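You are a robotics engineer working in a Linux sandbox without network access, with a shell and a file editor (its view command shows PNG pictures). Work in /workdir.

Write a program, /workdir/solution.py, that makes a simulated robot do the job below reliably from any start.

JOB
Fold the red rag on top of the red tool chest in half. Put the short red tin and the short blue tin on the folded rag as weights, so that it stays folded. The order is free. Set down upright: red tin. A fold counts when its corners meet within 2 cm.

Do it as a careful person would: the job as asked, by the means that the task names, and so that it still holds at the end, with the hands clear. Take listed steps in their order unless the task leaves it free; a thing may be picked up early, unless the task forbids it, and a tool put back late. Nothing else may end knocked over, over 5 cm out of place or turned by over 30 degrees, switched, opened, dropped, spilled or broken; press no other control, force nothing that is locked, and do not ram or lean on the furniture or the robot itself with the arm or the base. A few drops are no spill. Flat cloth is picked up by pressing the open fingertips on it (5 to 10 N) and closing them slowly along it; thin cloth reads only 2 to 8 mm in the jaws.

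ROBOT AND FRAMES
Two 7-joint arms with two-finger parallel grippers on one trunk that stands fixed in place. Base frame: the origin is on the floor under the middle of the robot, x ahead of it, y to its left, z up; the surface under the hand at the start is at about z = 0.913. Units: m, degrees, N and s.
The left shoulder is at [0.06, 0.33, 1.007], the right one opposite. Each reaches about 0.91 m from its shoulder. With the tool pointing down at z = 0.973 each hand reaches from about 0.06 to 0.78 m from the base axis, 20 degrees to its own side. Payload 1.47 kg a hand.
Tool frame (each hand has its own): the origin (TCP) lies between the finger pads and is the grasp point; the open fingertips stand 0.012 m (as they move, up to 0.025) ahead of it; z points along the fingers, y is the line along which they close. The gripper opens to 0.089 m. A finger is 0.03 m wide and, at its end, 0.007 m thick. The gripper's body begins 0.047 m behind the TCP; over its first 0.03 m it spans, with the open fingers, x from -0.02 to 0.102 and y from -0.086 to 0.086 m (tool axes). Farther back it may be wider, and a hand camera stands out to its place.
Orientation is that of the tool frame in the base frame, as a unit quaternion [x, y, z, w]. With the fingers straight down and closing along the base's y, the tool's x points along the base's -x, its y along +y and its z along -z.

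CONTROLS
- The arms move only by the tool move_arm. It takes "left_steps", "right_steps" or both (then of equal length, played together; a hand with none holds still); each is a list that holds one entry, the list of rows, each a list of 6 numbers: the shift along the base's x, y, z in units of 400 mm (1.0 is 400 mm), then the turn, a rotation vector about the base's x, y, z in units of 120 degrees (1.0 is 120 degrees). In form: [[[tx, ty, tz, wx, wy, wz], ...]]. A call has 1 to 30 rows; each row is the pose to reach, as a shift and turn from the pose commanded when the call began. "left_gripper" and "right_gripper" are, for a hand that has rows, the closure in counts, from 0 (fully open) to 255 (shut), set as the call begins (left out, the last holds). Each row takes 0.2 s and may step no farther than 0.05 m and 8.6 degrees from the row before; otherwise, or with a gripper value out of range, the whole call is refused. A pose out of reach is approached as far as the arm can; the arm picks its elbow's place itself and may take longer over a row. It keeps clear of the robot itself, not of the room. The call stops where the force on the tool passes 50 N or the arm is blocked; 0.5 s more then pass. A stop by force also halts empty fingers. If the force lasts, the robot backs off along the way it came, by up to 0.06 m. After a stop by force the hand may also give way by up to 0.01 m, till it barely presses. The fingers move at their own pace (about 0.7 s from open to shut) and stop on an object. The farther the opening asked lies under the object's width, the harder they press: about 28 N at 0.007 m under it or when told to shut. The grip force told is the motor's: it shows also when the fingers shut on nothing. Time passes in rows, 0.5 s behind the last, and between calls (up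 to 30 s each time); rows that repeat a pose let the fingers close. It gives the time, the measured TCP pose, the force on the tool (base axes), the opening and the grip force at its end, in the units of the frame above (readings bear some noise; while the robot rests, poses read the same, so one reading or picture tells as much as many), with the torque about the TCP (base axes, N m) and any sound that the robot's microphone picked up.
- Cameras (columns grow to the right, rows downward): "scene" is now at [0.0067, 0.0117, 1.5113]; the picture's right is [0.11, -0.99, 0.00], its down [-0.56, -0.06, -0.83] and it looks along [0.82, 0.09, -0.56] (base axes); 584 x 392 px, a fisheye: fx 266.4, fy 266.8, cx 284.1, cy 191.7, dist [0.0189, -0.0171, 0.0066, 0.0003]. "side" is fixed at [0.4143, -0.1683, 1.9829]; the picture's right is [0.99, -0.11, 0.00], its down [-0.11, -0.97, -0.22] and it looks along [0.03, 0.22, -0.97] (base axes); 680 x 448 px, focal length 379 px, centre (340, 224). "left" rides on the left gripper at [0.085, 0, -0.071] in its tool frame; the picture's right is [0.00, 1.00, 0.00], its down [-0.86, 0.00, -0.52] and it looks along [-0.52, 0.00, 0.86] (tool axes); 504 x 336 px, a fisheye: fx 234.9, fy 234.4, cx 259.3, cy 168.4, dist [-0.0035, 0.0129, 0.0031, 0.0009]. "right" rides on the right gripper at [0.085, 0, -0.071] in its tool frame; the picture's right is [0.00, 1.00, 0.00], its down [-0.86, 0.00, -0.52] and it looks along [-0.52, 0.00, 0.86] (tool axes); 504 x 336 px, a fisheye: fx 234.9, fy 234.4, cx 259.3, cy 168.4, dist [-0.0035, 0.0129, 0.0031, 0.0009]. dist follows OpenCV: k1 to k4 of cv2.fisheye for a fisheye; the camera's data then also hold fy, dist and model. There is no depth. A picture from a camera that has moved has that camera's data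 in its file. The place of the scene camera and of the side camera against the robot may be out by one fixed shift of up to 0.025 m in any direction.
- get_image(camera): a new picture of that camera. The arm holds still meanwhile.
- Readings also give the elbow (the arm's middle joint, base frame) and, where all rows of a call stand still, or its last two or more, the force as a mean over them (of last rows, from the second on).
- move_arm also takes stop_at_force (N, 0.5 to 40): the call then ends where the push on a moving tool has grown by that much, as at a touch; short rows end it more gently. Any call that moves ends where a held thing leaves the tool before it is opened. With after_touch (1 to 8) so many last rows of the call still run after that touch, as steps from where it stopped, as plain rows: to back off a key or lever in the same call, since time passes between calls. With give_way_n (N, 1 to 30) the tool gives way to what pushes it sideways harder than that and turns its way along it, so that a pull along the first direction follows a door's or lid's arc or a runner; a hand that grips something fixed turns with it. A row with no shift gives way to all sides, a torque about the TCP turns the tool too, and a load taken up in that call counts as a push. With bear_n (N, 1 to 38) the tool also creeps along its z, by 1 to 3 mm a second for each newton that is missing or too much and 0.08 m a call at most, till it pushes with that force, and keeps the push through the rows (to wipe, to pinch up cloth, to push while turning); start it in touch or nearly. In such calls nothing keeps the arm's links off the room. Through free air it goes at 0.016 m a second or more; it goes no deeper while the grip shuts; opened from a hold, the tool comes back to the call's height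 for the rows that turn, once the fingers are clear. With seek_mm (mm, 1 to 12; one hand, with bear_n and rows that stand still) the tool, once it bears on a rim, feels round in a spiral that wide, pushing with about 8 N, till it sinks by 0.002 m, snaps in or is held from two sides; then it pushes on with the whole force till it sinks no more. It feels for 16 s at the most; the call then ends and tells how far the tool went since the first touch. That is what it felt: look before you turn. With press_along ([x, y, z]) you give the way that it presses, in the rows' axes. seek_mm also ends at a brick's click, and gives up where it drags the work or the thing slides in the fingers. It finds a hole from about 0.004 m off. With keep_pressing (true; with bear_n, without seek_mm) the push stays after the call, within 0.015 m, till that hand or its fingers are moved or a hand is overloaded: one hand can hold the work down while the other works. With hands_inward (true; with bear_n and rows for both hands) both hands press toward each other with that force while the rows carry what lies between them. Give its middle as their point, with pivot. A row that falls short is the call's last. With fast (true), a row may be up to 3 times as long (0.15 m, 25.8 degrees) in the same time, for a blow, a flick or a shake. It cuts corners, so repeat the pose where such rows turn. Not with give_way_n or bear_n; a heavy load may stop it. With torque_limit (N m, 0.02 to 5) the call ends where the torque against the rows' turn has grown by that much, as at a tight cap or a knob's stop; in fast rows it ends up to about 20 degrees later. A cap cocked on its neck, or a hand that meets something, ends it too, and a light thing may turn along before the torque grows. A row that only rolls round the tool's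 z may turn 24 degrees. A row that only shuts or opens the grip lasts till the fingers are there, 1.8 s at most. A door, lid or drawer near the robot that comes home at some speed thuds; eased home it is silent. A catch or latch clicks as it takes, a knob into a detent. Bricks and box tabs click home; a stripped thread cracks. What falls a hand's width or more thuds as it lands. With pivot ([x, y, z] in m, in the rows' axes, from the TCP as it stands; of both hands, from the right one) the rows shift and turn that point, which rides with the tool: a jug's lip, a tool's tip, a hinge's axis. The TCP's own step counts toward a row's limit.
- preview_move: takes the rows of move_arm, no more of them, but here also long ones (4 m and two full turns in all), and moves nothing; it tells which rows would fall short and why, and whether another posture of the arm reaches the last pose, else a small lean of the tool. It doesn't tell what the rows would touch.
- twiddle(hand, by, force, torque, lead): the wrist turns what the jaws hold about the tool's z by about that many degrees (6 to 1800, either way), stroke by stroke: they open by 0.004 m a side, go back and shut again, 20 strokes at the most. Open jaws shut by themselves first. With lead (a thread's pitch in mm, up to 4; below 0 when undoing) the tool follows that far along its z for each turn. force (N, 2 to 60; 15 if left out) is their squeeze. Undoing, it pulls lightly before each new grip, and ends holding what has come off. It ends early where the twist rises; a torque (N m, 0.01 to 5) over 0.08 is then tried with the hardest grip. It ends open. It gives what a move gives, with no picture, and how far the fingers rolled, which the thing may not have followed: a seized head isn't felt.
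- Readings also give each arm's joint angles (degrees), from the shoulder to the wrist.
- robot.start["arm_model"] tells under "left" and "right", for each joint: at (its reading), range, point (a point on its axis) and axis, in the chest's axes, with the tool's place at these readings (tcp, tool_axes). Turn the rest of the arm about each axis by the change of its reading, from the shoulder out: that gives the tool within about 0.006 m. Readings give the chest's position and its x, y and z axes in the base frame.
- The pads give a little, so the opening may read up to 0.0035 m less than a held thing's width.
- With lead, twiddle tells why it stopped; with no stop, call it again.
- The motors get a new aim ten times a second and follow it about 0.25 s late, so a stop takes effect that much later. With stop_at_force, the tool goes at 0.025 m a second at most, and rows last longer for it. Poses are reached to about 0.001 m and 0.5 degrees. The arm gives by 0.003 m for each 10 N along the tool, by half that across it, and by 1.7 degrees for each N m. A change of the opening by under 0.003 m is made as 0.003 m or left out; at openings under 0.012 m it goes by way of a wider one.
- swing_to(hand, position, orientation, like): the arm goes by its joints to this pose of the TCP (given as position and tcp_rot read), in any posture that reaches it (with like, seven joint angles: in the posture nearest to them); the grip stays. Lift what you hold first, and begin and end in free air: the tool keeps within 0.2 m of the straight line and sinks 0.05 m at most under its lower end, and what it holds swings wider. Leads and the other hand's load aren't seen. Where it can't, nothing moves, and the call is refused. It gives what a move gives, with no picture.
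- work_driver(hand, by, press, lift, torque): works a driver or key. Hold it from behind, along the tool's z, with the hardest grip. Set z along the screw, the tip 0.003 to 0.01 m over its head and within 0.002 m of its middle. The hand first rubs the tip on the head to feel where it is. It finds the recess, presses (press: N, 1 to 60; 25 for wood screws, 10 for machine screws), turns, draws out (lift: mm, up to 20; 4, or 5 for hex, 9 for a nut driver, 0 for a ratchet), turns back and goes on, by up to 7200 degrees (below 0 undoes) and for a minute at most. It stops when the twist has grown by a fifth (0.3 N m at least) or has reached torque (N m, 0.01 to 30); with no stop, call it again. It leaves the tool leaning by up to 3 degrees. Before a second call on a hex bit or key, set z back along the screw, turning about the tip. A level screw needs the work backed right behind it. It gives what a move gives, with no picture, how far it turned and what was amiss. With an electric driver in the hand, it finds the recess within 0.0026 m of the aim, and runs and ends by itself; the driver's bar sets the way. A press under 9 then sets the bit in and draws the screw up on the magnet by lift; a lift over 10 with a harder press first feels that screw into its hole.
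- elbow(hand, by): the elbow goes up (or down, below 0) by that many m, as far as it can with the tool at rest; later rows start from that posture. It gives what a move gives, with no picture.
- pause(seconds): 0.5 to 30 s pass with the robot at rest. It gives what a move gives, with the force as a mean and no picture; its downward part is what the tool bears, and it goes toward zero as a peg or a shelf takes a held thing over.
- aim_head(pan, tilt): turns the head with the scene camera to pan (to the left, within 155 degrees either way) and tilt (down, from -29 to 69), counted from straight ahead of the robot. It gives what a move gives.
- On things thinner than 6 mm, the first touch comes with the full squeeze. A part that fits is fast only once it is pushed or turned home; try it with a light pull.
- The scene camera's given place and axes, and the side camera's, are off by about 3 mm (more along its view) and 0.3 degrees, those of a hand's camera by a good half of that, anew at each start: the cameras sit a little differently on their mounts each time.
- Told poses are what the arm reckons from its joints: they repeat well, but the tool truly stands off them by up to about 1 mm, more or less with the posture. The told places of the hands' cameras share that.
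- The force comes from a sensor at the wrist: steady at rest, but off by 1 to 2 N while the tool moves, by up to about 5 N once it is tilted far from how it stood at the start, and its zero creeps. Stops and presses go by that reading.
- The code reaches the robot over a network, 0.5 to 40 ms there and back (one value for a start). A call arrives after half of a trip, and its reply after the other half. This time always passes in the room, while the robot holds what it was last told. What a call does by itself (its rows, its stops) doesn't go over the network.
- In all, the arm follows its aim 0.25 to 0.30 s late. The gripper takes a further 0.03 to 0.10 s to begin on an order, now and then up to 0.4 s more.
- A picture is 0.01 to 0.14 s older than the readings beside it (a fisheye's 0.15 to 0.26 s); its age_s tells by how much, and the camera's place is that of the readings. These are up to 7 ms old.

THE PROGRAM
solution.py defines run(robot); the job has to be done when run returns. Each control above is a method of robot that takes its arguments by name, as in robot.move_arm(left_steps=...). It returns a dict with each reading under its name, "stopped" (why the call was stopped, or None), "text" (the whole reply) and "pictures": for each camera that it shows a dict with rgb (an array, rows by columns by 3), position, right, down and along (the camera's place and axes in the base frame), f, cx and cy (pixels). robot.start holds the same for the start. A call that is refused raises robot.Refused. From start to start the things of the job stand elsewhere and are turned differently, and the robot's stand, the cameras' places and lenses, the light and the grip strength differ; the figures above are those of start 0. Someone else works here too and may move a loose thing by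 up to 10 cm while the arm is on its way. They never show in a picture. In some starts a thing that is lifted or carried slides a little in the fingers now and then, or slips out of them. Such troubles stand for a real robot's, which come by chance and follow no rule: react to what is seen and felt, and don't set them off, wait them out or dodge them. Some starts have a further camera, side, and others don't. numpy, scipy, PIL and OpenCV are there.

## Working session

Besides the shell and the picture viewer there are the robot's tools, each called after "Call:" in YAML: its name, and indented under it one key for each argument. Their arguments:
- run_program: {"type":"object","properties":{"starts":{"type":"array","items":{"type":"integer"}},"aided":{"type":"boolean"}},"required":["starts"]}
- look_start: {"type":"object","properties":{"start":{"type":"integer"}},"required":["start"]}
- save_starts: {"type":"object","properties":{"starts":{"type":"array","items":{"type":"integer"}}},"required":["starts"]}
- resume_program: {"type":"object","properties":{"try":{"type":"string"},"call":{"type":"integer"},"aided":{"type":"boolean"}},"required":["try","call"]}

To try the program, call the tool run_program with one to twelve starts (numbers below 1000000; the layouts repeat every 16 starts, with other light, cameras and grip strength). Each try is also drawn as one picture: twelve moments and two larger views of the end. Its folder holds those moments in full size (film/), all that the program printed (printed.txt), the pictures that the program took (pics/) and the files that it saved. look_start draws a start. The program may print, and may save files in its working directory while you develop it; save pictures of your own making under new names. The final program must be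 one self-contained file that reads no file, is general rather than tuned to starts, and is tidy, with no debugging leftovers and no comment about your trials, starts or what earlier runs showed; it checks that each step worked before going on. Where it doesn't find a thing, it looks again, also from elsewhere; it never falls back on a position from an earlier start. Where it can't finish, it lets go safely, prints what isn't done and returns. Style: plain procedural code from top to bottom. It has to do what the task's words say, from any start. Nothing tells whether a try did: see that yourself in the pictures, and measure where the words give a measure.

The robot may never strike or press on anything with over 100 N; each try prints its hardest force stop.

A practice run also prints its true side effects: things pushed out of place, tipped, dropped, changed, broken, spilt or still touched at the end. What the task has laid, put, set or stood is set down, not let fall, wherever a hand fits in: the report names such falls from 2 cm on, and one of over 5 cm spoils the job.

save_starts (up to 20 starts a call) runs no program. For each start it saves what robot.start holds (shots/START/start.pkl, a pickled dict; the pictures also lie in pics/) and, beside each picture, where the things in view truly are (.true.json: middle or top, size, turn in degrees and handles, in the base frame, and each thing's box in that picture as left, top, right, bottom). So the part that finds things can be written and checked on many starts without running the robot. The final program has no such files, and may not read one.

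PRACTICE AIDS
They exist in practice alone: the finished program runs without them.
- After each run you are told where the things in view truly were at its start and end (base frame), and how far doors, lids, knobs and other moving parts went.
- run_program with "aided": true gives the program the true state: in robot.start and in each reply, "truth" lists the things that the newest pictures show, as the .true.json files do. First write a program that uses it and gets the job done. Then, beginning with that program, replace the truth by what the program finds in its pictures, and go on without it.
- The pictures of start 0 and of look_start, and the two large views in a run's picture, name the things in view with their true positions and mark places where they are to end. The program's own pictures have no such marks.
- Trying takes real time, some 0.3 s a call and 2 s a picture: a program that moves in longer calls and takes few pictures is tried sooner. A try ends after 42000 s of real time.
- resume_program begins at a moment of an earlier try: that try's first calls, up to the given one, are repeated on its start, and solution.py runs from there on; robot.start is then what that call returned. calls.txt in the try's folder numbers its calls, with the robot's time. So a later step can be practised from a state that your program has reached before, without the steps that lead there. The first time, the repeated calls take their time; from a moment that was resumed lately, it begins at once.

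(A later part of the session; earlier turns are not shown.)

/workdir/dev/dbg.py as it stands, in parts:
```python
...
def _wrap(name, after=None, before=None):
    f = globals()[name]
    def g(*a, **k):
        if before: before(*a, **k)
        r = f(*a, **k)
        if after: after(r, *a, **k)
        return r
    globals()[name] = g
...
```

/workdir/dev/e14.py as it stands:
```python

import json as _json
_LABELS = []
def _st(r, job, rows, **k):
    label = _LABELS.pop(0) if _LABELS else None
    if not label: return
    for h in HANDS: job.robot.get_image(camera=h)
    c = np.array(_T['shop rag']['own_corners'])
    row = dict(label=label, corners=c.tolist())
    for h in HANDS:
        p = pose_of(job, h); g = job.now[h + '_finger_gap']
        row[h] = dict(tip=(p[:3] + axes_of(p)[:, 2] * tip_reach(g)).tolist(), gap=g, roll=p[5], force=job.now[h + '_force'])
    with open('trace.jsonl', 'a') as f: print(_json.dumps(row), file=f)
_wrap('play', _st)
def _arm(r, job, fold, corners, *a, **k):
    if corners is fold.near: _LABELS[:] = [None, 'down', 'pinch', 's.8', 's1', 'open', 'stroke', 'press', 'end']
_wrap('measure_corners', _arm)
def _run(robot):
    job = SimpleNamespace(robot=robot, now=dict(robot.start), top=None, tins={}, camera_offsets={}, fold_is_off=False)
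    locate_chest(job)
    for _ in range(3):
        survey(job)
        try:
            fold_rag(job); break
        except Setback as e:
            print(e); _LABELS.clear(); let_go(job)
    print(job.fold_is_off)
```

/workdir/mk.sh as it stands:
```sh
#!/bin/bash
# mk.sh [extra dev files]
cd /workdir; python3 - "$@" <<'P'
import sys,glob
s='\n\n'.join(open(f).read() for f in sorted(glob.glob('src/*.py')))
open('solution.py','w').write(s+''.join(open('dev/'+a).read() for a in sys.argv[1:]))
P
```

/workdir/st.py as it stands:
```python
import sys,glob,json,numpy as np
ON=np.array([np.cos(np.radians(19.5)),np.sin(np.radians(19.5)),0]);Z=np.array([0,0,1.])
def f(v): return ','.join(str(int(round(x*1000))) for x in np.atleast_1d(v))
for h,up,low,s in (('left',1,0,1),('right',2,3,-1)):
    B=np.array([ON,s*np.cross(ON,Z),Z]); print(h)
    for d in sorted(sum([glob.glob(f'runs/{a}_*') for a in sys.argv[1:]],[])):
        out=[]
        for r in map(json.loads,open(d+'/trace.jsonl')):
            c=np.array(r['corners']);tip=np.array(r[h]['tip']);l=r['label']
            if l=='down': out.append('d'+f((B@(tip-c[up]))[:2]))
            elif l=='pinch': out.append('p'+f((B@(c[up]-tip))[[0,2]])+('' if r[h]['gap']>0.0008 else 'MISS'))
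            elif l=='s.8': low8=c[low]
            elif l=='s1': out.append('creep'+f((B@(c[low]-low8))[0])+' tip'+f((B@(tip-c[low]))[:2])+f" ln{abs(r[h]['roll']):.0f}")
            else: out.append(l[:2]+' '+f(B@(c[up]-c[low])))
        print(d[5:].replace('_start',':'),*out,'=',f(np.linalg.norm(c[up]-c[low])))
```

Call:
run_program:
  starts: [2002,2010,2014,2013]
  aided: true

```text
start 2002: the program ran to its end; ended at 55 s after 49 calls; force stops 0; side effects: none; picture: runs/043_start2002/film.png
truly, at the start (base frame, m): shop rag middle [0.569, -0.051, 0.914], its own corners [[0.665, 0.149, 0.914], [0.38, 0.048, 0.914], [0.476, -0.241, 0.914], [0.761, -0.14, 0.914]], 100% lying open; mechanic's chest top top [0.57, 0.1, 0.913], turned -90.0 degrees; paste tin middle [0.526, 0.225, 0.948], turned 21.0 degrees; tips tin middle [0.671, 0.225, 0.938], turned 174.0 degrees; mechanic chest wrenches drawer middle [0.496, 0.1, 0.836], slid to 0.0 (shut 0.0, open 0.344); wax tin middle [0.602, 0.38, 0.943], turned 180.0 degrees
truly, at the end (base frame, m): shop rag middle [0.643, -0.026, 0.916], its own corners [[0.664, 0.146, 0.914], [0.666, 0.143, 0.922], [0.757, -0.145, 0.924], [0.753, -0.144, 0.914]], 53% lying open; mechanic's chest top top [0.57, 0.1, 0.913], turned -90.0 degrees; paste tin middle [0.526, 0.225, 0.948], turned 21.0 degrees; tips tin middle [0.671, 0.225, 0.938], turned 174.0 degrees; mechanic chest wrenches drawer middle [0.496, 0.1, 0.836], slid to 0.0 (shut 0.0, open 0.344); wax tin middle [0.602, 0.38, 0.943], turned 180.0 degrees; mechanic chest sockets drawer middle [0.496, 0.1, 0.761], slid to 0.0 (shut 0.0, open 0.344); mechanic chest drills drawer middle [0.496, 0.1, 0.686], slid to 0.0 (shut 0.0,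 open 0.344); tee hex key middle [0.76, -0.19, 1.395], turned -90.0 degrees; tee hex key middle [0.76, -0.025, 1.398], turned -90.0 degrees; tee hex key middle [0.76, 0.14, 1.401], turned -90.0 degrees; mechanic chest files drawer middle [0.496, 0.1, 0.611], slid to 0.0 (shut 0.0, open 0.344)
truly, parts that move: mechanic chest wrenches drawer slides from 0 (shut) to 344 (open) mm: 0 at the start, 0 to 0 on the way, 0 at the end; tip twelve drawer slides from 0 (shut) to 144 (open) mm: 0 at the start, 0 to 0 on the way, 0 at the end; tip twenty drawer slides from 0 (shut) to 144 (open) mm: 0 at the start, 0 to 0 on the way, 0 at the end; tip five drawer slides from 0 (shut) to 144 (open) mm: 0 at the start, 0 to 0 on the way, 0 at the end; mechanic chest sockets drawer slides from 0 (shut) to 344 (open) mm: 0 at the start, 0 to 0 on the way, 0 at the end; mechanic chest drills drawer slides from 0 (shut) to 344 (open) mm: 0 at the start, 0 to 0 on the way, 0 at the end; mechanic chest files drawer slides from 0 (shut) to 344 (open) mm: 0 at the start, 0 to 0 on the way, 0 at the end; mechanic chest clamps drawer slides from 0 (shut) to 344 (open) mm: 0 at the start, 0 to 0 on the way, 0 at the end
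False

start 2010: the program ran to its end; ended at 56 s after 49 calls; force stops 0; side effects: none; picture: runs/043_start2010/film.png
truly, at the start (base frame, m): shop rag middle [0.519, -0.001, 0.914], its own corners [[0.615, 0.199, 0.914], [0.33, 0.098, 0.914], [0.426, -0.191, 0.914], [0.711, -0.09, 0.914]], 100% lying open; mechanic's chest top top [0.52, 0.15, 0.913], turned -90.0 degrees; paste tin middle [0.345, 0.391, 0.948], turned 58.0 degrees; tips tin middle [0.671, 0.272, 0.938], turned 41.0 degrees; wax tin middle [0.48, 0.397, 0.943], turned 180.0 degrees; mechanic chest wrenches drawer middle [0.446, 0.15, 0.836], slid to 0.0 (shut 0.0, open 0.344); tee hex key middle [0.71, 0.025, 1.398], turned -90.0 degrees; tee hex key middle [0.71, -0.14, 1.395], turned -90.0 degrees; mechanic chest sockets drawer middle [0.446, 0.15, 0.761], slid to 0.0 (shut 0.0, open 0.344)
truly, at the end (base frame, m): shop rag middle [0.591, 0.025, 0.916], its own corners [[0.613, 0.197, 0.914], [0.607, 0.194, 0.924], [0.707, -0.091, 0.924], [0.702, -0.093, 0.914]], 52% lying open; mechanic's chest top top [0.52, 0.15, 0.913], turned -90.0 degrees; paste tin middle [0.345, 0.391, 0.948], turned 58.0 degrees; tips tin middle [0.671, 0.272, 0.938], turned 41.0 degrees; mechanic chest wrenches drawer middle [0.446, 0.15, 0.836], slid to 0.0 (shut 0.0, open 0.344); wax tin middle [0.48, 0.397, 0.943], turned 180.0 degrees; mechanic chest sockets drawer middle [0.446, 0.15, 0.761], slid to 0.0 (shut 0.0, open 0.344); mechanic chest drills drawer middle [0.446, 0.15, 0.686], slid to 0.0 (shut 0.0, open 0.344); tee hex key middle [0.71, -0.14, 1.395], turned -90.0 degrees; tee hex key middle [0.71, 0.025, 1.398], turned -90.0 degrees; tee hex key middle [0.71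, 0.19, 1.401], turned -90.0 degrees; mechanic chest files drawer middle [0.446, 0.15, 0.611], slid to 0.0 (shut 0.0, open 0.344)
truly, parts that move: mechanic chest wrenches drawer slides from 0 (shut) to 344 (open) mm: 0 at the start, 0 to 0 on the way, 0 at the end; mechanic chest sockets drawer slides from 0 (shut) to 344 (open) mm: 0 at the start, 0 to 0 on the way, 0 at the end; tip twelve drawer slides from 0 (shut) to 144 (open) mm: 0 at the start, 0 to 0 on the way, 0 at the end; tip five drawer slides from 0 (shut) to 144 (open) mm: 0 at the start, 0 to 0 on the way, 0 at the end; shroud twelve drawer slides from 0 (shut) to 144 (open) mm: 0 at the start, 0 to 0 on the way, 0 at the end; mechanic chest drills drawer slides from 0 (shut) to 344 (open) mm: 0 at the start, 0 to 0 on the way, 0 at the end; mechanic chest files drawer slides from 0 (shut) to 344 (open) mm: 0 at the start, 0 to 0 on the way, 0 at the end; mechanic chest clamps drawer slides from 0 (shut) to 344 (open) mm: 0 at the start, 0 to 0 on the way, 0 at the end
False

start 2014: the program ran to its end; ended at 56 s after 49 calls; force stops 0; side effects: none; picture: runs/043_start2014/film.png
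truly, at the start (base frame, m): shop rag middle [0.519, -0.051, 0.914], its own corners [[0.615, 0.149, 0.914], [0.33, 0.048, 0.914], [0.426, -0.241, 0.914], [0.711, -0.14, 0.914]], 100% lying open; mechanic's chest top top [0.52, 0.1, 0.913], turned -90.0 degrees; paste tin middle [0.542, 0.199, 0.948], turned -63.0 degrees; tips tin middle [0.517, 0.389, 0.938], turned -18.0 degrees; wax tin middle [0.376, 0.38, 0.943], turned 180.0 degrees; mechanic chest wrenches drawer middle [0.446, 0.1, 0.836], slid to 0.0 (shut 0.0, open 0.344); mechanic chest sockets drawer middle [0.446, 0.1, 0.761], slid to 0.0 (shut 0.0, open 0.344)
truly, at the end (base frame, m): shop rag middle [0.593, -0.024, 0.916], its own corners [[0.618, 0.148, 0.914], [0.617, 0.144, 0.923], [0.706, -0.142, 0.924], [0.701, -0.144, 0.914]], 52% lying open; mechanic's chest top top [0.52, 0.1, 0.913], turned -90.0 degrees; paste tin middle [0.542, 0.199, 0.948], turned -63.0 degrees; tips tin middle [0.517, 0.389, 0.938], turned -18.0 degrees; mechanic chest wrenches drawer middle [0.446, 0.1, 0.836], slid to 0.0 (shut 0.0, open 0.344); mechanic chest sockets drawer middle [0.446, 0.1, 0.761], slid to 0.0 (shut 0.0, open 0.344); wax tin middle [0.376, 0.38, 0.943], turned 180.0 degrees; mechanic chest drills drawer middle [0.446, 0.1, 0.686], slid to 0.0 (shut 0.0, open 0.344); tee hex key middle [0.71, -0.19, 1.395], turned -90.0 degrees; tee hex key middle [0.71, -0.025, 1.398], turned -90.0 degrees; tee hex key middle [0.71, 0.14, 1.401], turned -90.0 degrees
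truly, parts that move: mechanic chest wrenches drawer slides from 0 (shut) to 344 (open) mm: 0 at the start, 0 to 0 on the way, 0 at the end; mechanic chest sockets drawer slides from 0 (shut) to 344 (open) mm: 0 at the start, 0 to 0 on the way, 0 at the end; tip five drawer slides from 0 (shut) to 144 (open) mm: 0 at the start, 0 to 0 on the way, 0 at the end; shroud twelve drawer slides from 0 (shut) to 144 (open) mm: 0 at the start, 0 to 0 on the way, 0 at the end; mechanic chest drills drawer slides from 0 (shut) to 344 (open) mm: 0 at the start, 0 to 0 on the way, 0 at the end; mechanic chest files drawer slides from 0 (shut) to 344 (open) mm: 0 at the start, 0 to 0 on the way, 0 at the end; mechanic chest clamps drawer slides from 0 (shut) to 344 (open) mm: 0 at the start, 0 to 0 on the way, 0 at the end
False

start 2013: the program ran to its end; ended at 55 s after 49 calls; force stops 0; side effects: none; picture: runs/043_start2013/film.png
truly, at the start (base frame, m): shop rag middle [0.569, -0.051, 0.914], its own corners [[0.665, 0.149, 0.914], [0.38, 0.048, 0.914], [0.476, -0.241, 0.914], [0.761, -0.14, 0.914]], 100% lying open; mechanic's chest top top [0.57, 0.1, 0.913], turned -90.0 degrees; paste tin middle [0.528, 0.296, 0.948], turned 109.0 degrees; tips tin middle [0.638, 0.318, 0.938], turned 123.0 degrees; wax tin middle [0.436, 0.38, 0.943], turned 180.0 degrees; mechanic chest wrenches drawer middle [0.496, 0.1, 0.836], slid to 0.0 (shut 0.0, open 0.344); tee hex key middle [0.76, -0.025, 1.398], turned -90.0 degrees
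truly, at the end (base frame, m): shop rag middle [0.642, -0.025, 0.916], its own corners [[0.666, 0.147, 0.914], [0.663, 0.144, 0.923], [0.755, -0.143, 0.924], [0.751, -0.144, 0.914]], 53% lying open; mechanic's chest top top [0.57, 0.1, 0.913], turned -90.0 degrees; paste tin middle [0.528, 0.296, 0.948], turned 109.0 degrees; tips tin middle [0.638, 0.318, 0.938], turned 123.0 degrees; mechanic chest wrenches drawer middle [0.496, 0.1, 0.836], slid to 0.0 (shut 0.0, open 0.344); mechanic chest sockets drawer middle [0.496, 0.1, 0.761], slid to 0.0 (shut 0.0, open 0.344); wax tin middle [0.436, 0.38, 0.943], turned 180.0 degrees; mechanic chest drills drawer middle [0.496, 0.1, 0.686], slid to 0.0 (shut 0.0, open 0.344); tee hex key middle [0.76, -0.19, 1.395], turned -90.0 degrees; tee hex key middle [0.76, -0.025, 1.398], turned -90.0 degrees; tee hex key middle [0.76, 0.14, 1.401], turned -90.0 degrees; mechanic chest files drawer middle [0.496, 0.1, 0.611], slid to 0.0 (shut 0.0, open 0.344)
truly, parts that move: mechanic chest wrenches drawer slides from 0 (shut) to 344 (open) mm: 0 at the start, 0 to 0 on the way, 0 at the end; tip twelve drawer slides from 0 (shut) to 144 (open) mm: 0 at the start, 0 to 0 on the way, 0 at the end; tip twenty drawer slides from 0 (shut) to 144 (open) mm: 0 at the start, 0 to 0 on the way, 0 at the end; tip five drawer slides from 0 (shut) to 144 (open) mm: 0 at the start, 0 to 0 on the way, 0 at the end; mechanic chest sockets drawer slides from 0 (shut) to 344 (open) mm: 0 at the start, 0 to 0 on the way, 0 at the end; mechanic chest drills drawer slides from 0 (shut) to 344 (open) mm: 0 at the start, 0 to 0 on the way, 0 at the end; mechanic chest files drawer slides from 0 (shut) to 344 (open) mm: 0 at the start, 0 to 0 on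 the way, 0 at the end; mechanic chest clamps drawer slides from 0 (shut) to 344 (open) mm: 0 at the start, 0 to 0 on the way, 0 at the end
False
```

```bash
cd /workdir && python3 st.py 043
```

```text
left
043:2002 d7,7 p-1,-1 creep3 tip-26,9 ln20 op -12,5,13 st 3,4,4 pr 3,5,-1 en 1,3,8 = 9
043:2010 d6,9 p-1,-1 creep3 tip-29,7 ln20 op -19,2,13 st -4,2,5 pr -3,3,1 en -7,1,10 = 12
043:2013 d6,7 p-1,-1 creep4 tip-29,8 ln20 op -16,3,13 st -1,3,4 pr -2,2,1 en -4,2,9 = 10
043:2014 d7,9 p-1,0 creep6 tip-30,9 ln20 op -14,4,13 st 1,4,5 pr 1,5,1 en -2,3,9 = 10
right
043:2002 d6,9 p-1,0 creep0 tip-26,7 ln20 op -4,-2,11 st 7,-2,6 pr 8,-2,0 en 3,-2,10 = 11
043:2010 d5,4 p-1,-1 creep-1 tip-23,4 ln20 op -4,1,12 st 9,0,5 pr 9,1,0 en 5,0,10 = 11
043:2013 d7,6 p-1,0 creep-1 tip-24,7 ln20 op -26,17,25 st 8,0,6 pr 9,0,0 en 4,0,10 = 11
043:2014 d5,8 p0,-1 creep0 tip-24,6 ln20 op -25,13,24 st 9,0,5 pr 12,0,-1 en 5,0,10 = 11
```

```bash
cd /workdir; cat > dev/e15.py <<'E'

_FIRST = [True]
def _miss(r, job, hands, rows, **k):
    if k.get('gap') == 0 and _FIRST:
        _FIRST.clear(); _LABELS.clear(); job.now['left_finger_gap'] = 0.0
_wrap('hold_still', _miss)
E
./mk.sh dbg.py e14.py e15.py; python3 -c "import solution"
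```

```text
(no output)
```

Call:
run_program:
  starts: [2010,2013,1035]
  aided: true

```text
start 2010: the program ran to its end; ended at 105 s after 80 calls; force stops 0; side effects: none; picture: runs/044_start2010/film.png
truly, at the start (base frame, m): shop rag middle [0.519, -0.001, 0.914], its own corners [[0.615, 0.199, 0.914], [0.33, 0.098, 0.914], [0.426, -0.191, 0.914], [0.711, -0.09, 0.914]], 100% lying open; mechanic's chest top top [0.52, 0.15, 0.913], turned -90.0 degrees; paste tin middle [0.345, 0.391, 0.948], turned 58.0 degrees; tips tin middle [0.671, 0.272, 0.938], turned 41.0 degrees; wax tin middle [0.48, 0.397, 0.943], turned 180.0 degrees; mechanic chest wrenches drawer middle [0.446, 0.15, 0.836], slid to 0.0 (shut 0.0, open 0.344); tee hex key middle [0.71, 0.025, 1.398], turned -90.0 degrees; tee hex key middle [0.71, -0.14, 1.395], turned -90.0 degrees; mechanic chest sockets drawer middle [0.446, 0.15, 0.761], slid to 0.0 (shut 0.0, open 0.344)
truly, at the end (base frame, m): shop rag middle [0.584, 0.023, 0.916], its own corners [[0.605, 0.194, 0.914], [0.606, 0.192, 0.923], [0.698, -0.092, 0.925], [0.692, -0.097, 0.914]], 53% lying open; mechanic's chest top top [0.52, 0.15, 0.913], turned -90.0 degrees; paste tin middle [0.345, 0.391, 0.948], turned 58.0 degrees; tips tin middle [0.671, 0.272, 0.938], turned 41.0 degrees; mechanic chest wrenches drawer middle [0.446, 0.15, 0.836], slid to 0.0 (shut 0.0, open 0.344); wax tin middle [0.48, 0.397, 0.943], turned 180.0 degrees; mechanic chest sockets drawer middle [0.446, 0.15, 0.761], slid to 0.0 (shut 0.0, open 0.344); mechanic chest drills drawer middle [0.446, 0.15, 0.686], slid to 0.0 (shut 0.0, open 0.344); tee hex key middle [0.71, -0.14, 1.395], turned -90.0 degrees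; tee hex key middle [0.71, 0.025, 1.398], turned -90.0 degrees; tee hex key middle [0.71, 0.19, 1.401], turned -90.0 degrees; mechanic chest files drawer middle [0.446, 0.15, 0.611], slid to 0.0 (shut 0.0, open 0.344)
truly, parts that move: mechanic chest wrenches drawer slides from 0 (shut) to 344 (open) mm: 0 at the start, 0 to 0 on the way, 0 at the end; mechanic chest sockets drawer slides from 0 (shut) to 344 (open) mm: 0 at the start, 0 to 0 on the way, 0 at the end; tip twelve drawer slides from 0 (shut) to 144 (open) mm: 0 at the start, 0 to 0 on the way, 0 at the end; tip five drawer slides from 0 (shut) to 144 (open) mm: 0 at the start, 0 to 0 on the way, 0 at the end; shroud twelve drawer slides from 0 (shut) to 144 (open) mm: 0 at the start, 0 to 0 on the way, 0 at the end; mechanic chest drills drawer slides from 0 (shut) to 344 (open) mm: 0 at the start, 0 to 0 on the way, 0 at the end; mechanic chest files drawer slides from 0 (shut) to 344 (open) mm: 0 at the start, 0 to 0 on the way, 0 at the end; mechanic chest clamps drawer slides from 0 (shut) to 344 (open) mm: 0 at the start, 0 to 0 on the way, 0 at the end
a corner of the rag was missed
False

start 2013: the program ran to its end; ended at 103 s after 80 calls; force stops 0; side effects: none; picture: runs/044_start2013/film.png
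truly, at the start (base frame, m): shop rag middle [0.569, -0.051, 0.914], its own corners [[0.665, 0.149, 0.914], [0.38, 0.048, 0.914], [0.476, -0.241, 0.914], [0.761, -0.14, 0.914]], 100% lying open; mechanic's chest top top [0.57, 0.1, 0.913], turned -90.0 degrees; paste tin middle [0.528, 0.296, 0.948], turned 109.0 degrees; tips tin middle [0.638, 0.318, 0.938], turned 123.0 degrees; wax tin middle [0.436, 0.38, 0.943], turned 180.0 degrees; mechanic chest wrenches drawer middle [0.496, 0.1, 0.836], slid to 0.0 (shut 0.0, open 0.344); tee hex key middle [0.76, -0.025, 1.398], turned -90.0 degrees
truly, at the end (base frame, m): shop rag middle [0.628, -0.025, 0.915], its own corners [[0.64, 0.146, 0.914], [0.646, 0.144, 0.924], [0.747, -0.136, 0.925], [0.739, -0.142, 0.914]], 54% lying open; mechanic's chest top top [0.57, 0.1, 0.913], turned -90.0 degrees; paste tin middle [0.528, 0.296, 0.948], turned 109.0 degrees; tips tin middle [0.638, 0.318, 0.938], turned 123.0 degrees; mechanic chest wrenches drawer middle [0.496, 0.1, 0.836], slid to 0.0 (shut 0.0, open 0.344); mechanic chest sockets drawer middle [0.496, 0.1, 0.761], slid to 0.0 (shut 0.0, open 0.344); wax tin middle [0.436, 0.38, 0.943], turned 180.0 degrees; mechanic chest drills drawer middle [0.496, 0.1, 0.686], slid to 0.0 (shut 0.0, open 0.344); tee hex key middle [0.76, -0.19, 1.395], turned -90.0 degrees; tee hex key middle [0.76, -0.025, 1.398], turned -90.0 degrees; tee hex key middle [0.76, 0.14, 1.401], turned -90.0 degrees; mechanic chest files drawer middle [0.496, 0.1, 0.611], slid to 0.0 (shut 0.0, open 0.344)
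truly, parts that move: mechanic chest wrenches drawer slides from 0 (shut) to 344 (open) mm: 0 at the start, 0 to 0 on the way, 0 at the end; tip twelve drawer slides from 0 (shut) to 144 (open) mm: 0 at the start, 0 to 0 on the way, 0 at the end; tip twenty drawer slides from 0 (shut) to 144 (open) mm: 0 at the start, 0 to 0 on the way, 0 at the end; tip five drawer slides from 0 (shut) to 144 (open) mm: 0 at the start, 0 to 0 on the way, 0 at the end; mechanic chest sockets drawer slides from 0 (shut) to 344 (open) mm: 0 at the start, 0 to 0 on the way, 0 at the end; mechanic chest drills drawer slides from 0 (shut) to 344 (open) mm: 0 at the start, 0 to 0 on the way, 0 at the end; mechanic chest files drawer slides from 0 (shut) to 344 (open) mm: 0 at the start, 0 to 0 on the way, 0 at the end; mechanic chest clamps drawer slides from 0 (shut) to 344 (open) mm: 0 at the start, 0 to 0 on the way, 0 at the end
a corner of the rag was missed
False

start 1035: the program ran to its end; ended at 101 s after 80 calls; force stops 0; side effects: none; picture: runs/044_start1035/film.png
truly, at the start (base frame, m): shop rag middle [0.569, -0.101, 0.914], its own corners [[0.665, 0.099, 0.914], [0.38, -0.002, 0.914], [0.476, -0.291, 0.914], [0.761, -0.19, 0.914]], 100% lying open; mechanic's chest top top [0.57, 0.05, 0.913], turned -90.0 degrees; paste tin middle [0.403, 0.15, 0.948], turned 51.0 degrees; tips tin middle [0.62, 0.218, 0.938], turned -111.0 degrees; mechanic chest wrenches drawer middle [0.496, 0.05, 0.836], slid to 0.0 (shut 0.0, open 0.344)
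truly, at the end (base frame, m): shop rag middle [0.63, -0.08, 0.915], its own corners [[0.646, 0.091, 0.914], [0.652, 0.089, 0.924], [0.744, -0.194, 0.924], [0.736, -0.2, 0.914]], 54% lying open; mechanic's chest top top [0.57, 0.05, 0.913], turned -90.0 degrees; paste tin middle [0.403, 0.15, 0.948], turned 51.0 degrees; tips tin middle [0.62, 0.218, 0.938], turned -111.0 degrees; mechanic chest wrenches drawer middle [0.496, 0.05, 0.836], slid to 0.0 (shut 0.0, open 0.344); wax tin middle [0.661, 0.33, 0.943], turned 180.0 degrees; mechanic chest sockets drawer middle [0.496, 0.05, 0.761], slid to 0.0 (shut 0.0, open 0.344); mechanic chest drills drawer middle [0.496, 0.05, 0.686], slid to 0.0 (shut 0.0, open 0.344); tee hex key middle [0.76, -0.24, 1.395], turned -90.0 degrees; tee hex key middle [0.76, -0.075, 1.398], turned -90.0 degrees; tee hex key middle [0.76, 0.09, 1.401], turned -90.0 degrees; mechanic chest files drawer middle [0.496, 0.05, 0.611], slid to 0.0 (shut 0.0, open 0.344)
truly, parts that move: mechanic chest wrenches drawer slides from 0 (shut) to 344 (open) mm: 0 at the start, 0 to 0 on the way, 0 at the end; mechanic chest sockets drawer slides from 0 (shut) to 344 (open) mm: 0 at the start, 0 to 0 on the way, 0 at the end; mechanic chest drills drawer slides from 0 (shut) to 344 (open) mm: 0 at the start, 0 to 0 on the way, 0 at the end; mechanic chest files drawer slides from 0 (shut) to 344 (open) mm: 0 at the start, 0 to 0 on the way, 0 at the end; tip five drawer slides from 0 (shut) to 144 (open) mm: 0 at the start, 0 to 0 on the way, 0 at the end; mechanic chest clamps drawer slides from 0 (shut) to 344 (open) mm: 0 at the start, 0 to 0 on the way, 0 at the end
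a corner of the rag was missed
False
```

```bash
cd /workdir && python3 st.py 044
```

```text
left
044:1035 d5,7 p-1,0 d7,8 p-2,5 creep0 tip-24,8 ln20 op -4,4,12 st 9,4,6 pr 12,5,-1 en 5,4,10 = 12
044:2010 d6,7 p0,-1 d5,7 p-1,0 creep2 tip-29,8 ln20 op -11,1,12 st 2,2,5 pr 2,2,1 en 0,2,9 = 9
044:2013 d6,7 p0,-1 d8,7 p0,3 creep0 tip-25,9 ln20 op -6,4,11 st 8,4,6 pr 11,5,-1 en 5,4,10 = 12
right
044:1035 d6,9 p-1,-1 d8,6 p-1,4 creep0 tip-24,8 ln20 op -24,29,30 st 10,3,10 pr 11,4,9 en 10,3,10 = 14
044:2010 d6,5 p-1,-1 d7,5 p0,0 creep0 tip-25,5 ln20 op -25,24,26 st 11,4,11 pr 13,3,9 en 7,3,11 = 13
044:2013 d6,7 p-1,-1 d8,7 p-1,1 creep0 tip-25,7 ln20 op -25,24,29 st 10,3,11 pr 13,3,9 en 10,3,11 = 15
```

```bash
cd /workdir && ./mk.sh && cp solution.py solution_v45.py && awk 'length>120' solution.py; python3 -m pyflakes solution.py 2>&1 | head; diff solution_v35.py solution.py | grep '^>'
```

```text
python3.13: No module named pyflakes
> FLAP = 0.024                            # a released corner comes to lie this far beyond the fingertips
> RELEASE = 0.022                         # opening with which the corners are let go
> STROKE = ((0.008, 0.006), (0.044, 0.006))       # way (onward, height) of the rear fingers as they lay them over
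> def camera_offset(view, pose):
>     """How far along the fingers' line a hand's camera shows things off their place, from the fingers' symmetry."""
>     step = 0.00025
>     lattice = np.arange(-0.025, 0.02, 2 * step)[:, None, None] * Z + np.arange(-280, 281)[:, None] * step * Y
>     brightness = np.log(sample(view.rgb, project(view, riding_on(pose, lattice))).sum(-1) + 30)
>     slope = np.tanh(ndimage.gaussian_filter(brightness, 2, order=(0, 1)) / 0.03)
>     return step / 2 * min(range(-56, 57), key=lambda shift: (slope * np.roll(slope[:, ::-1], shift, 1)).sum())
> 
> 
>     view = make_view(job.robot.get_image(camera=camera)["pictures"][camera], camera, job.now)
>     if camera in HANDS and camera not in job.camera_offsets:
>         job.camera_offsets[camera] = camera_offset(view, pose_of(job, camera))
>     view.position = view.position - job.camera_offsets.get(camera, 0) * view.axes[0]
>     return view
>     while fold.lean < 35 and min(reach_margin(*item).min() for item in stroking_poses(fold, STROKE).items()) < 0.01:
>     """Both hands' poses at these shares of the way: the cloth is slack until they come down, leaning ever more."""
>         start, end = fold.near[hand] + 0.005 * fold.onward, fold.far[hand] - FLAP * fold.onward + 0.02 * Z
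>         tips = [start + s * (end - start) + min(0.25 * s, 0.37 * (1 - s), 0.07) * Z for s in shares]
>     """Both hands' poses this far on from where they let the corners go, with their rear fingers at these heights."""
>     rear_height = CLOTH + 0.02 - (RELEASE / 2 + 0.007) * np.sin(np.radians(fold.lean))
>     return fold_poses(fold, [1], np.array(stroke) @ [fold.onward, Z] - rear_height * Z)
>     poses = np.vstack([*fold_poses(fold, np.linspace(0, 1, 21)).values(), *stroking_poses(fold, STROKE).values()])
>     # The lower layer creeps over the mat, so its corners are measured again before the hands come down.
>     shares = np.linspace(0.05, 0.7, 14)
>     move(job, fold_poses(fold, [0.8, 0.9, 1]), 0.06)
>     hold_still(job, HANDS, 3, gap=RELEASE)
>     glide(job, stroking_poses(fold, STROKE), 0.025, stop_at_force=12)
>     hold_still(job, HANDS, 8, bear_n=4, press_along=[0, 0, -1])
>     move(job, stroking_poses(fold, [(STROKE[-1][0], 0.035), (0.012, 0.095)]), 0.04)
>     job.fold_is_off = measure_corners(job, fold, fold.far, -fold.onward, tolerance=0.02) < 2
>     job = SimpleNamespace(robot=robot, now=dict(robot.start), camera_offsets={}, top=None, rag=None, tins={},
```

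Call:
run_program:
  starts: [3000,3001]

```text
start 3000: the program ran to its end; ended at 254 s after 147 calls; force stops 0; side effects: none; picture: runs/045_start3000/film.png
truly, at the start (base frame, m): shop rag middle [0.519, -0.051, 0.914], its own corners [[0.615, 0.149, 0.914], [0.33, 0.048, 0.914], [0.426, -0.241, 0.914], [0.711, -0.14, 0.914]], 100% lying open; mechanic's chest top top [0.52, 0.1, 0.913], turned -90.0 degrees; paste tin middle [0.381, 0.284, 0.948], turned -68.0 degrees; tips tin middle [0.664, 0.244, 0.938], turned 163.0 degrees; tee hex key middle [0.71, -0.025, 1.398], turned -90.0 degrees; wax tin middle [0.581, 0.38, 0.943], turned 180.0 degrees; mechanic chest wrenches drawer middle [0.446, 0.1, 0.836], slid to 0.0 (shut 0.0, open 0.344); tee hex key middle [0.71, 0.14, 1.401], turned -90.0 degrees; tee hex key middle [0.71, 0.305, 1.404], turned -90.0 degrees
truly, at the end (base frame, m): shop rag middle [0.592, -0.024, 0.915], its own corners [[0.616, 0.148, 0.914], [0.612, 0.144, 0.923], [0.707, -0.142, 0.924], [0.702, -0.144, 0.914]], 53% lying open; mechanic's chest top top [0.52, 0.1, 0.913], turned -90.0 degrees; paste tin middle [0.583, 0.023, 0.95], turned -72.0 degrees; tips tin middle [0.617, -0.068, 0.94], turned 162.0 degrees; wax tin middle [0.581, 0.38, 0.943], turned 180.0 degrees; tip five drawer middle [0.629, -0.62, 1.085], slid to 0.0 (shut 0.0, open 0.144); mechanic chest wrenches drawer middle [0.446, 0.1, 0.836], slid to 0.0 (shut 0.0, open 0.344)
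truly, parts that move: mechanic chest wrenches drawer slides from 0 (shut) to 344 (open) mm: 0 at the start, 0 to 0 on the way, 0 at the end; tip twelve drawer slides from 0 (shut) to 144 (open) mm: 0 at the start, 0 to 0 on the way, 0 at the end; tip twenty drawer slides from 0 (shut) to 144 (open) mm: 0 at the start, 0 to 0 on the way, 0 at the end; tip five drawer slides from 0 (shut) to 144 (open) mm: 0 at the start, 0 to 0 on the way, 0 at the end; mechanic chest sockets drawer slides from 0 (shut) to 344 (open) mm: 0 at the start, 0 to 0 on the way, 0 at the end; mechanic chest drills drawer slides from 0 (shut) to 344 (open) mm: 0 at the start, 0 to 0 on the way, 0 at the end; mechanic chest files drawer slides from 0 (shut) to 344 (open) mm: 0 at the start, 0 to 0 on the way, 0 at the end; mechanic chest clamps drawer slides from 0 (shut) to 344 (open) mm: 0 at the start, 0 to 0 on the way, 0 at the end
Setback: a move was stopped: stopped in row 10 (left hand): the held thing left the tool; the commanded pose is now the measured one
Setback: a move was stopped: stopped in row 5 (left hand): the held thing left the tool; the commanded pose is now the measured one
Done: the rag is folded and both tins stand on it.

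start 3001: the program ran to its end; ended at 179 s after 97 calls; force stops 0; side effects: none; picture: runs/045_start3001/film.png
truly, at the start (base frame, m): shop rag middle [0.569, -0.101, 0.914], its own corners [[0.665, 0.099, 0.914], [0.38, -0.002, 0.914], [0.476, -0.291, 0.914], [0.761, -0.189, 0.914]], 100% lying open; mechanic's chest top top [0.57, 0.05, 0.913], turned -90.0 degrees; paste tin middle [0.444, 0.193, 0.948], turned 33.0 degrees; tips tin middle [0.617, 0.3, 0.938], turned 177.0 degrees; wax tin middle [0.53, 0.284, 0.943], turned 180.0 degrees; mechanic chest wrenches drawer middle [0.496, 0.05, 0.836], slid to 0.0 (shut 0.0, open 0.344); mechanic chest sockets drawer middle [0.496, 0.05, 0.761], slid to 0.0 (shut 0.0, open 0.344)
truly, at the end (base frame, m): shop rag middle [0.642, -0.072, 0.916], its own corners [[0.668, 0.1, 0.914], [0.665, 0.097, 0.923], [0.755, -0.191, 0.924], [0.751, -0.192, 0.914]], 52% lying open; mechanic's chest top top [0.57, 0.05, 0.913], turned -90.0 degrees; paste tin middle [0.665, -0.116, 0.95], turned 29.0 degrees; tips tin middle [0.631, -0.026, 0.94], turned 178.0 degrees; wax tin middle [0.53, 0.284, 0.943], turned 180.0 degrees
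truly, parts that move: mechanic chest wrenches drawer slides from 0 (shut) to 344 (open) mm: 0 at the start, 0 to 0 on the way, 0 at the end; mechanic chest sockets drawer slides from 0 (shut) to 344 (open) mm: 0 at the start, 0 to 0 on the way, 0 at the end; mechanic chest drills drawer slides from 0 (shut) to 344 (open) mm: 0 at the start, 0 to 0 on the way, 0 at the end; mechanic chest files drawer slides from 0 (shut) to 344 (open) mm: 0 at the start, 0 to 0 on the way, 0 at the end; tip five drawer slides from 0 (shut) to 144 (open) mm: 0 at the start, 0 to 0 on the way, 0 at the end; mechanic chest clamps drawer slides from 0 (shut) to 344 (open) mm: 0 at the start, 0 to 0 on the way, 0 at the end
Done: the rag is folded and both tins stand on it.
```

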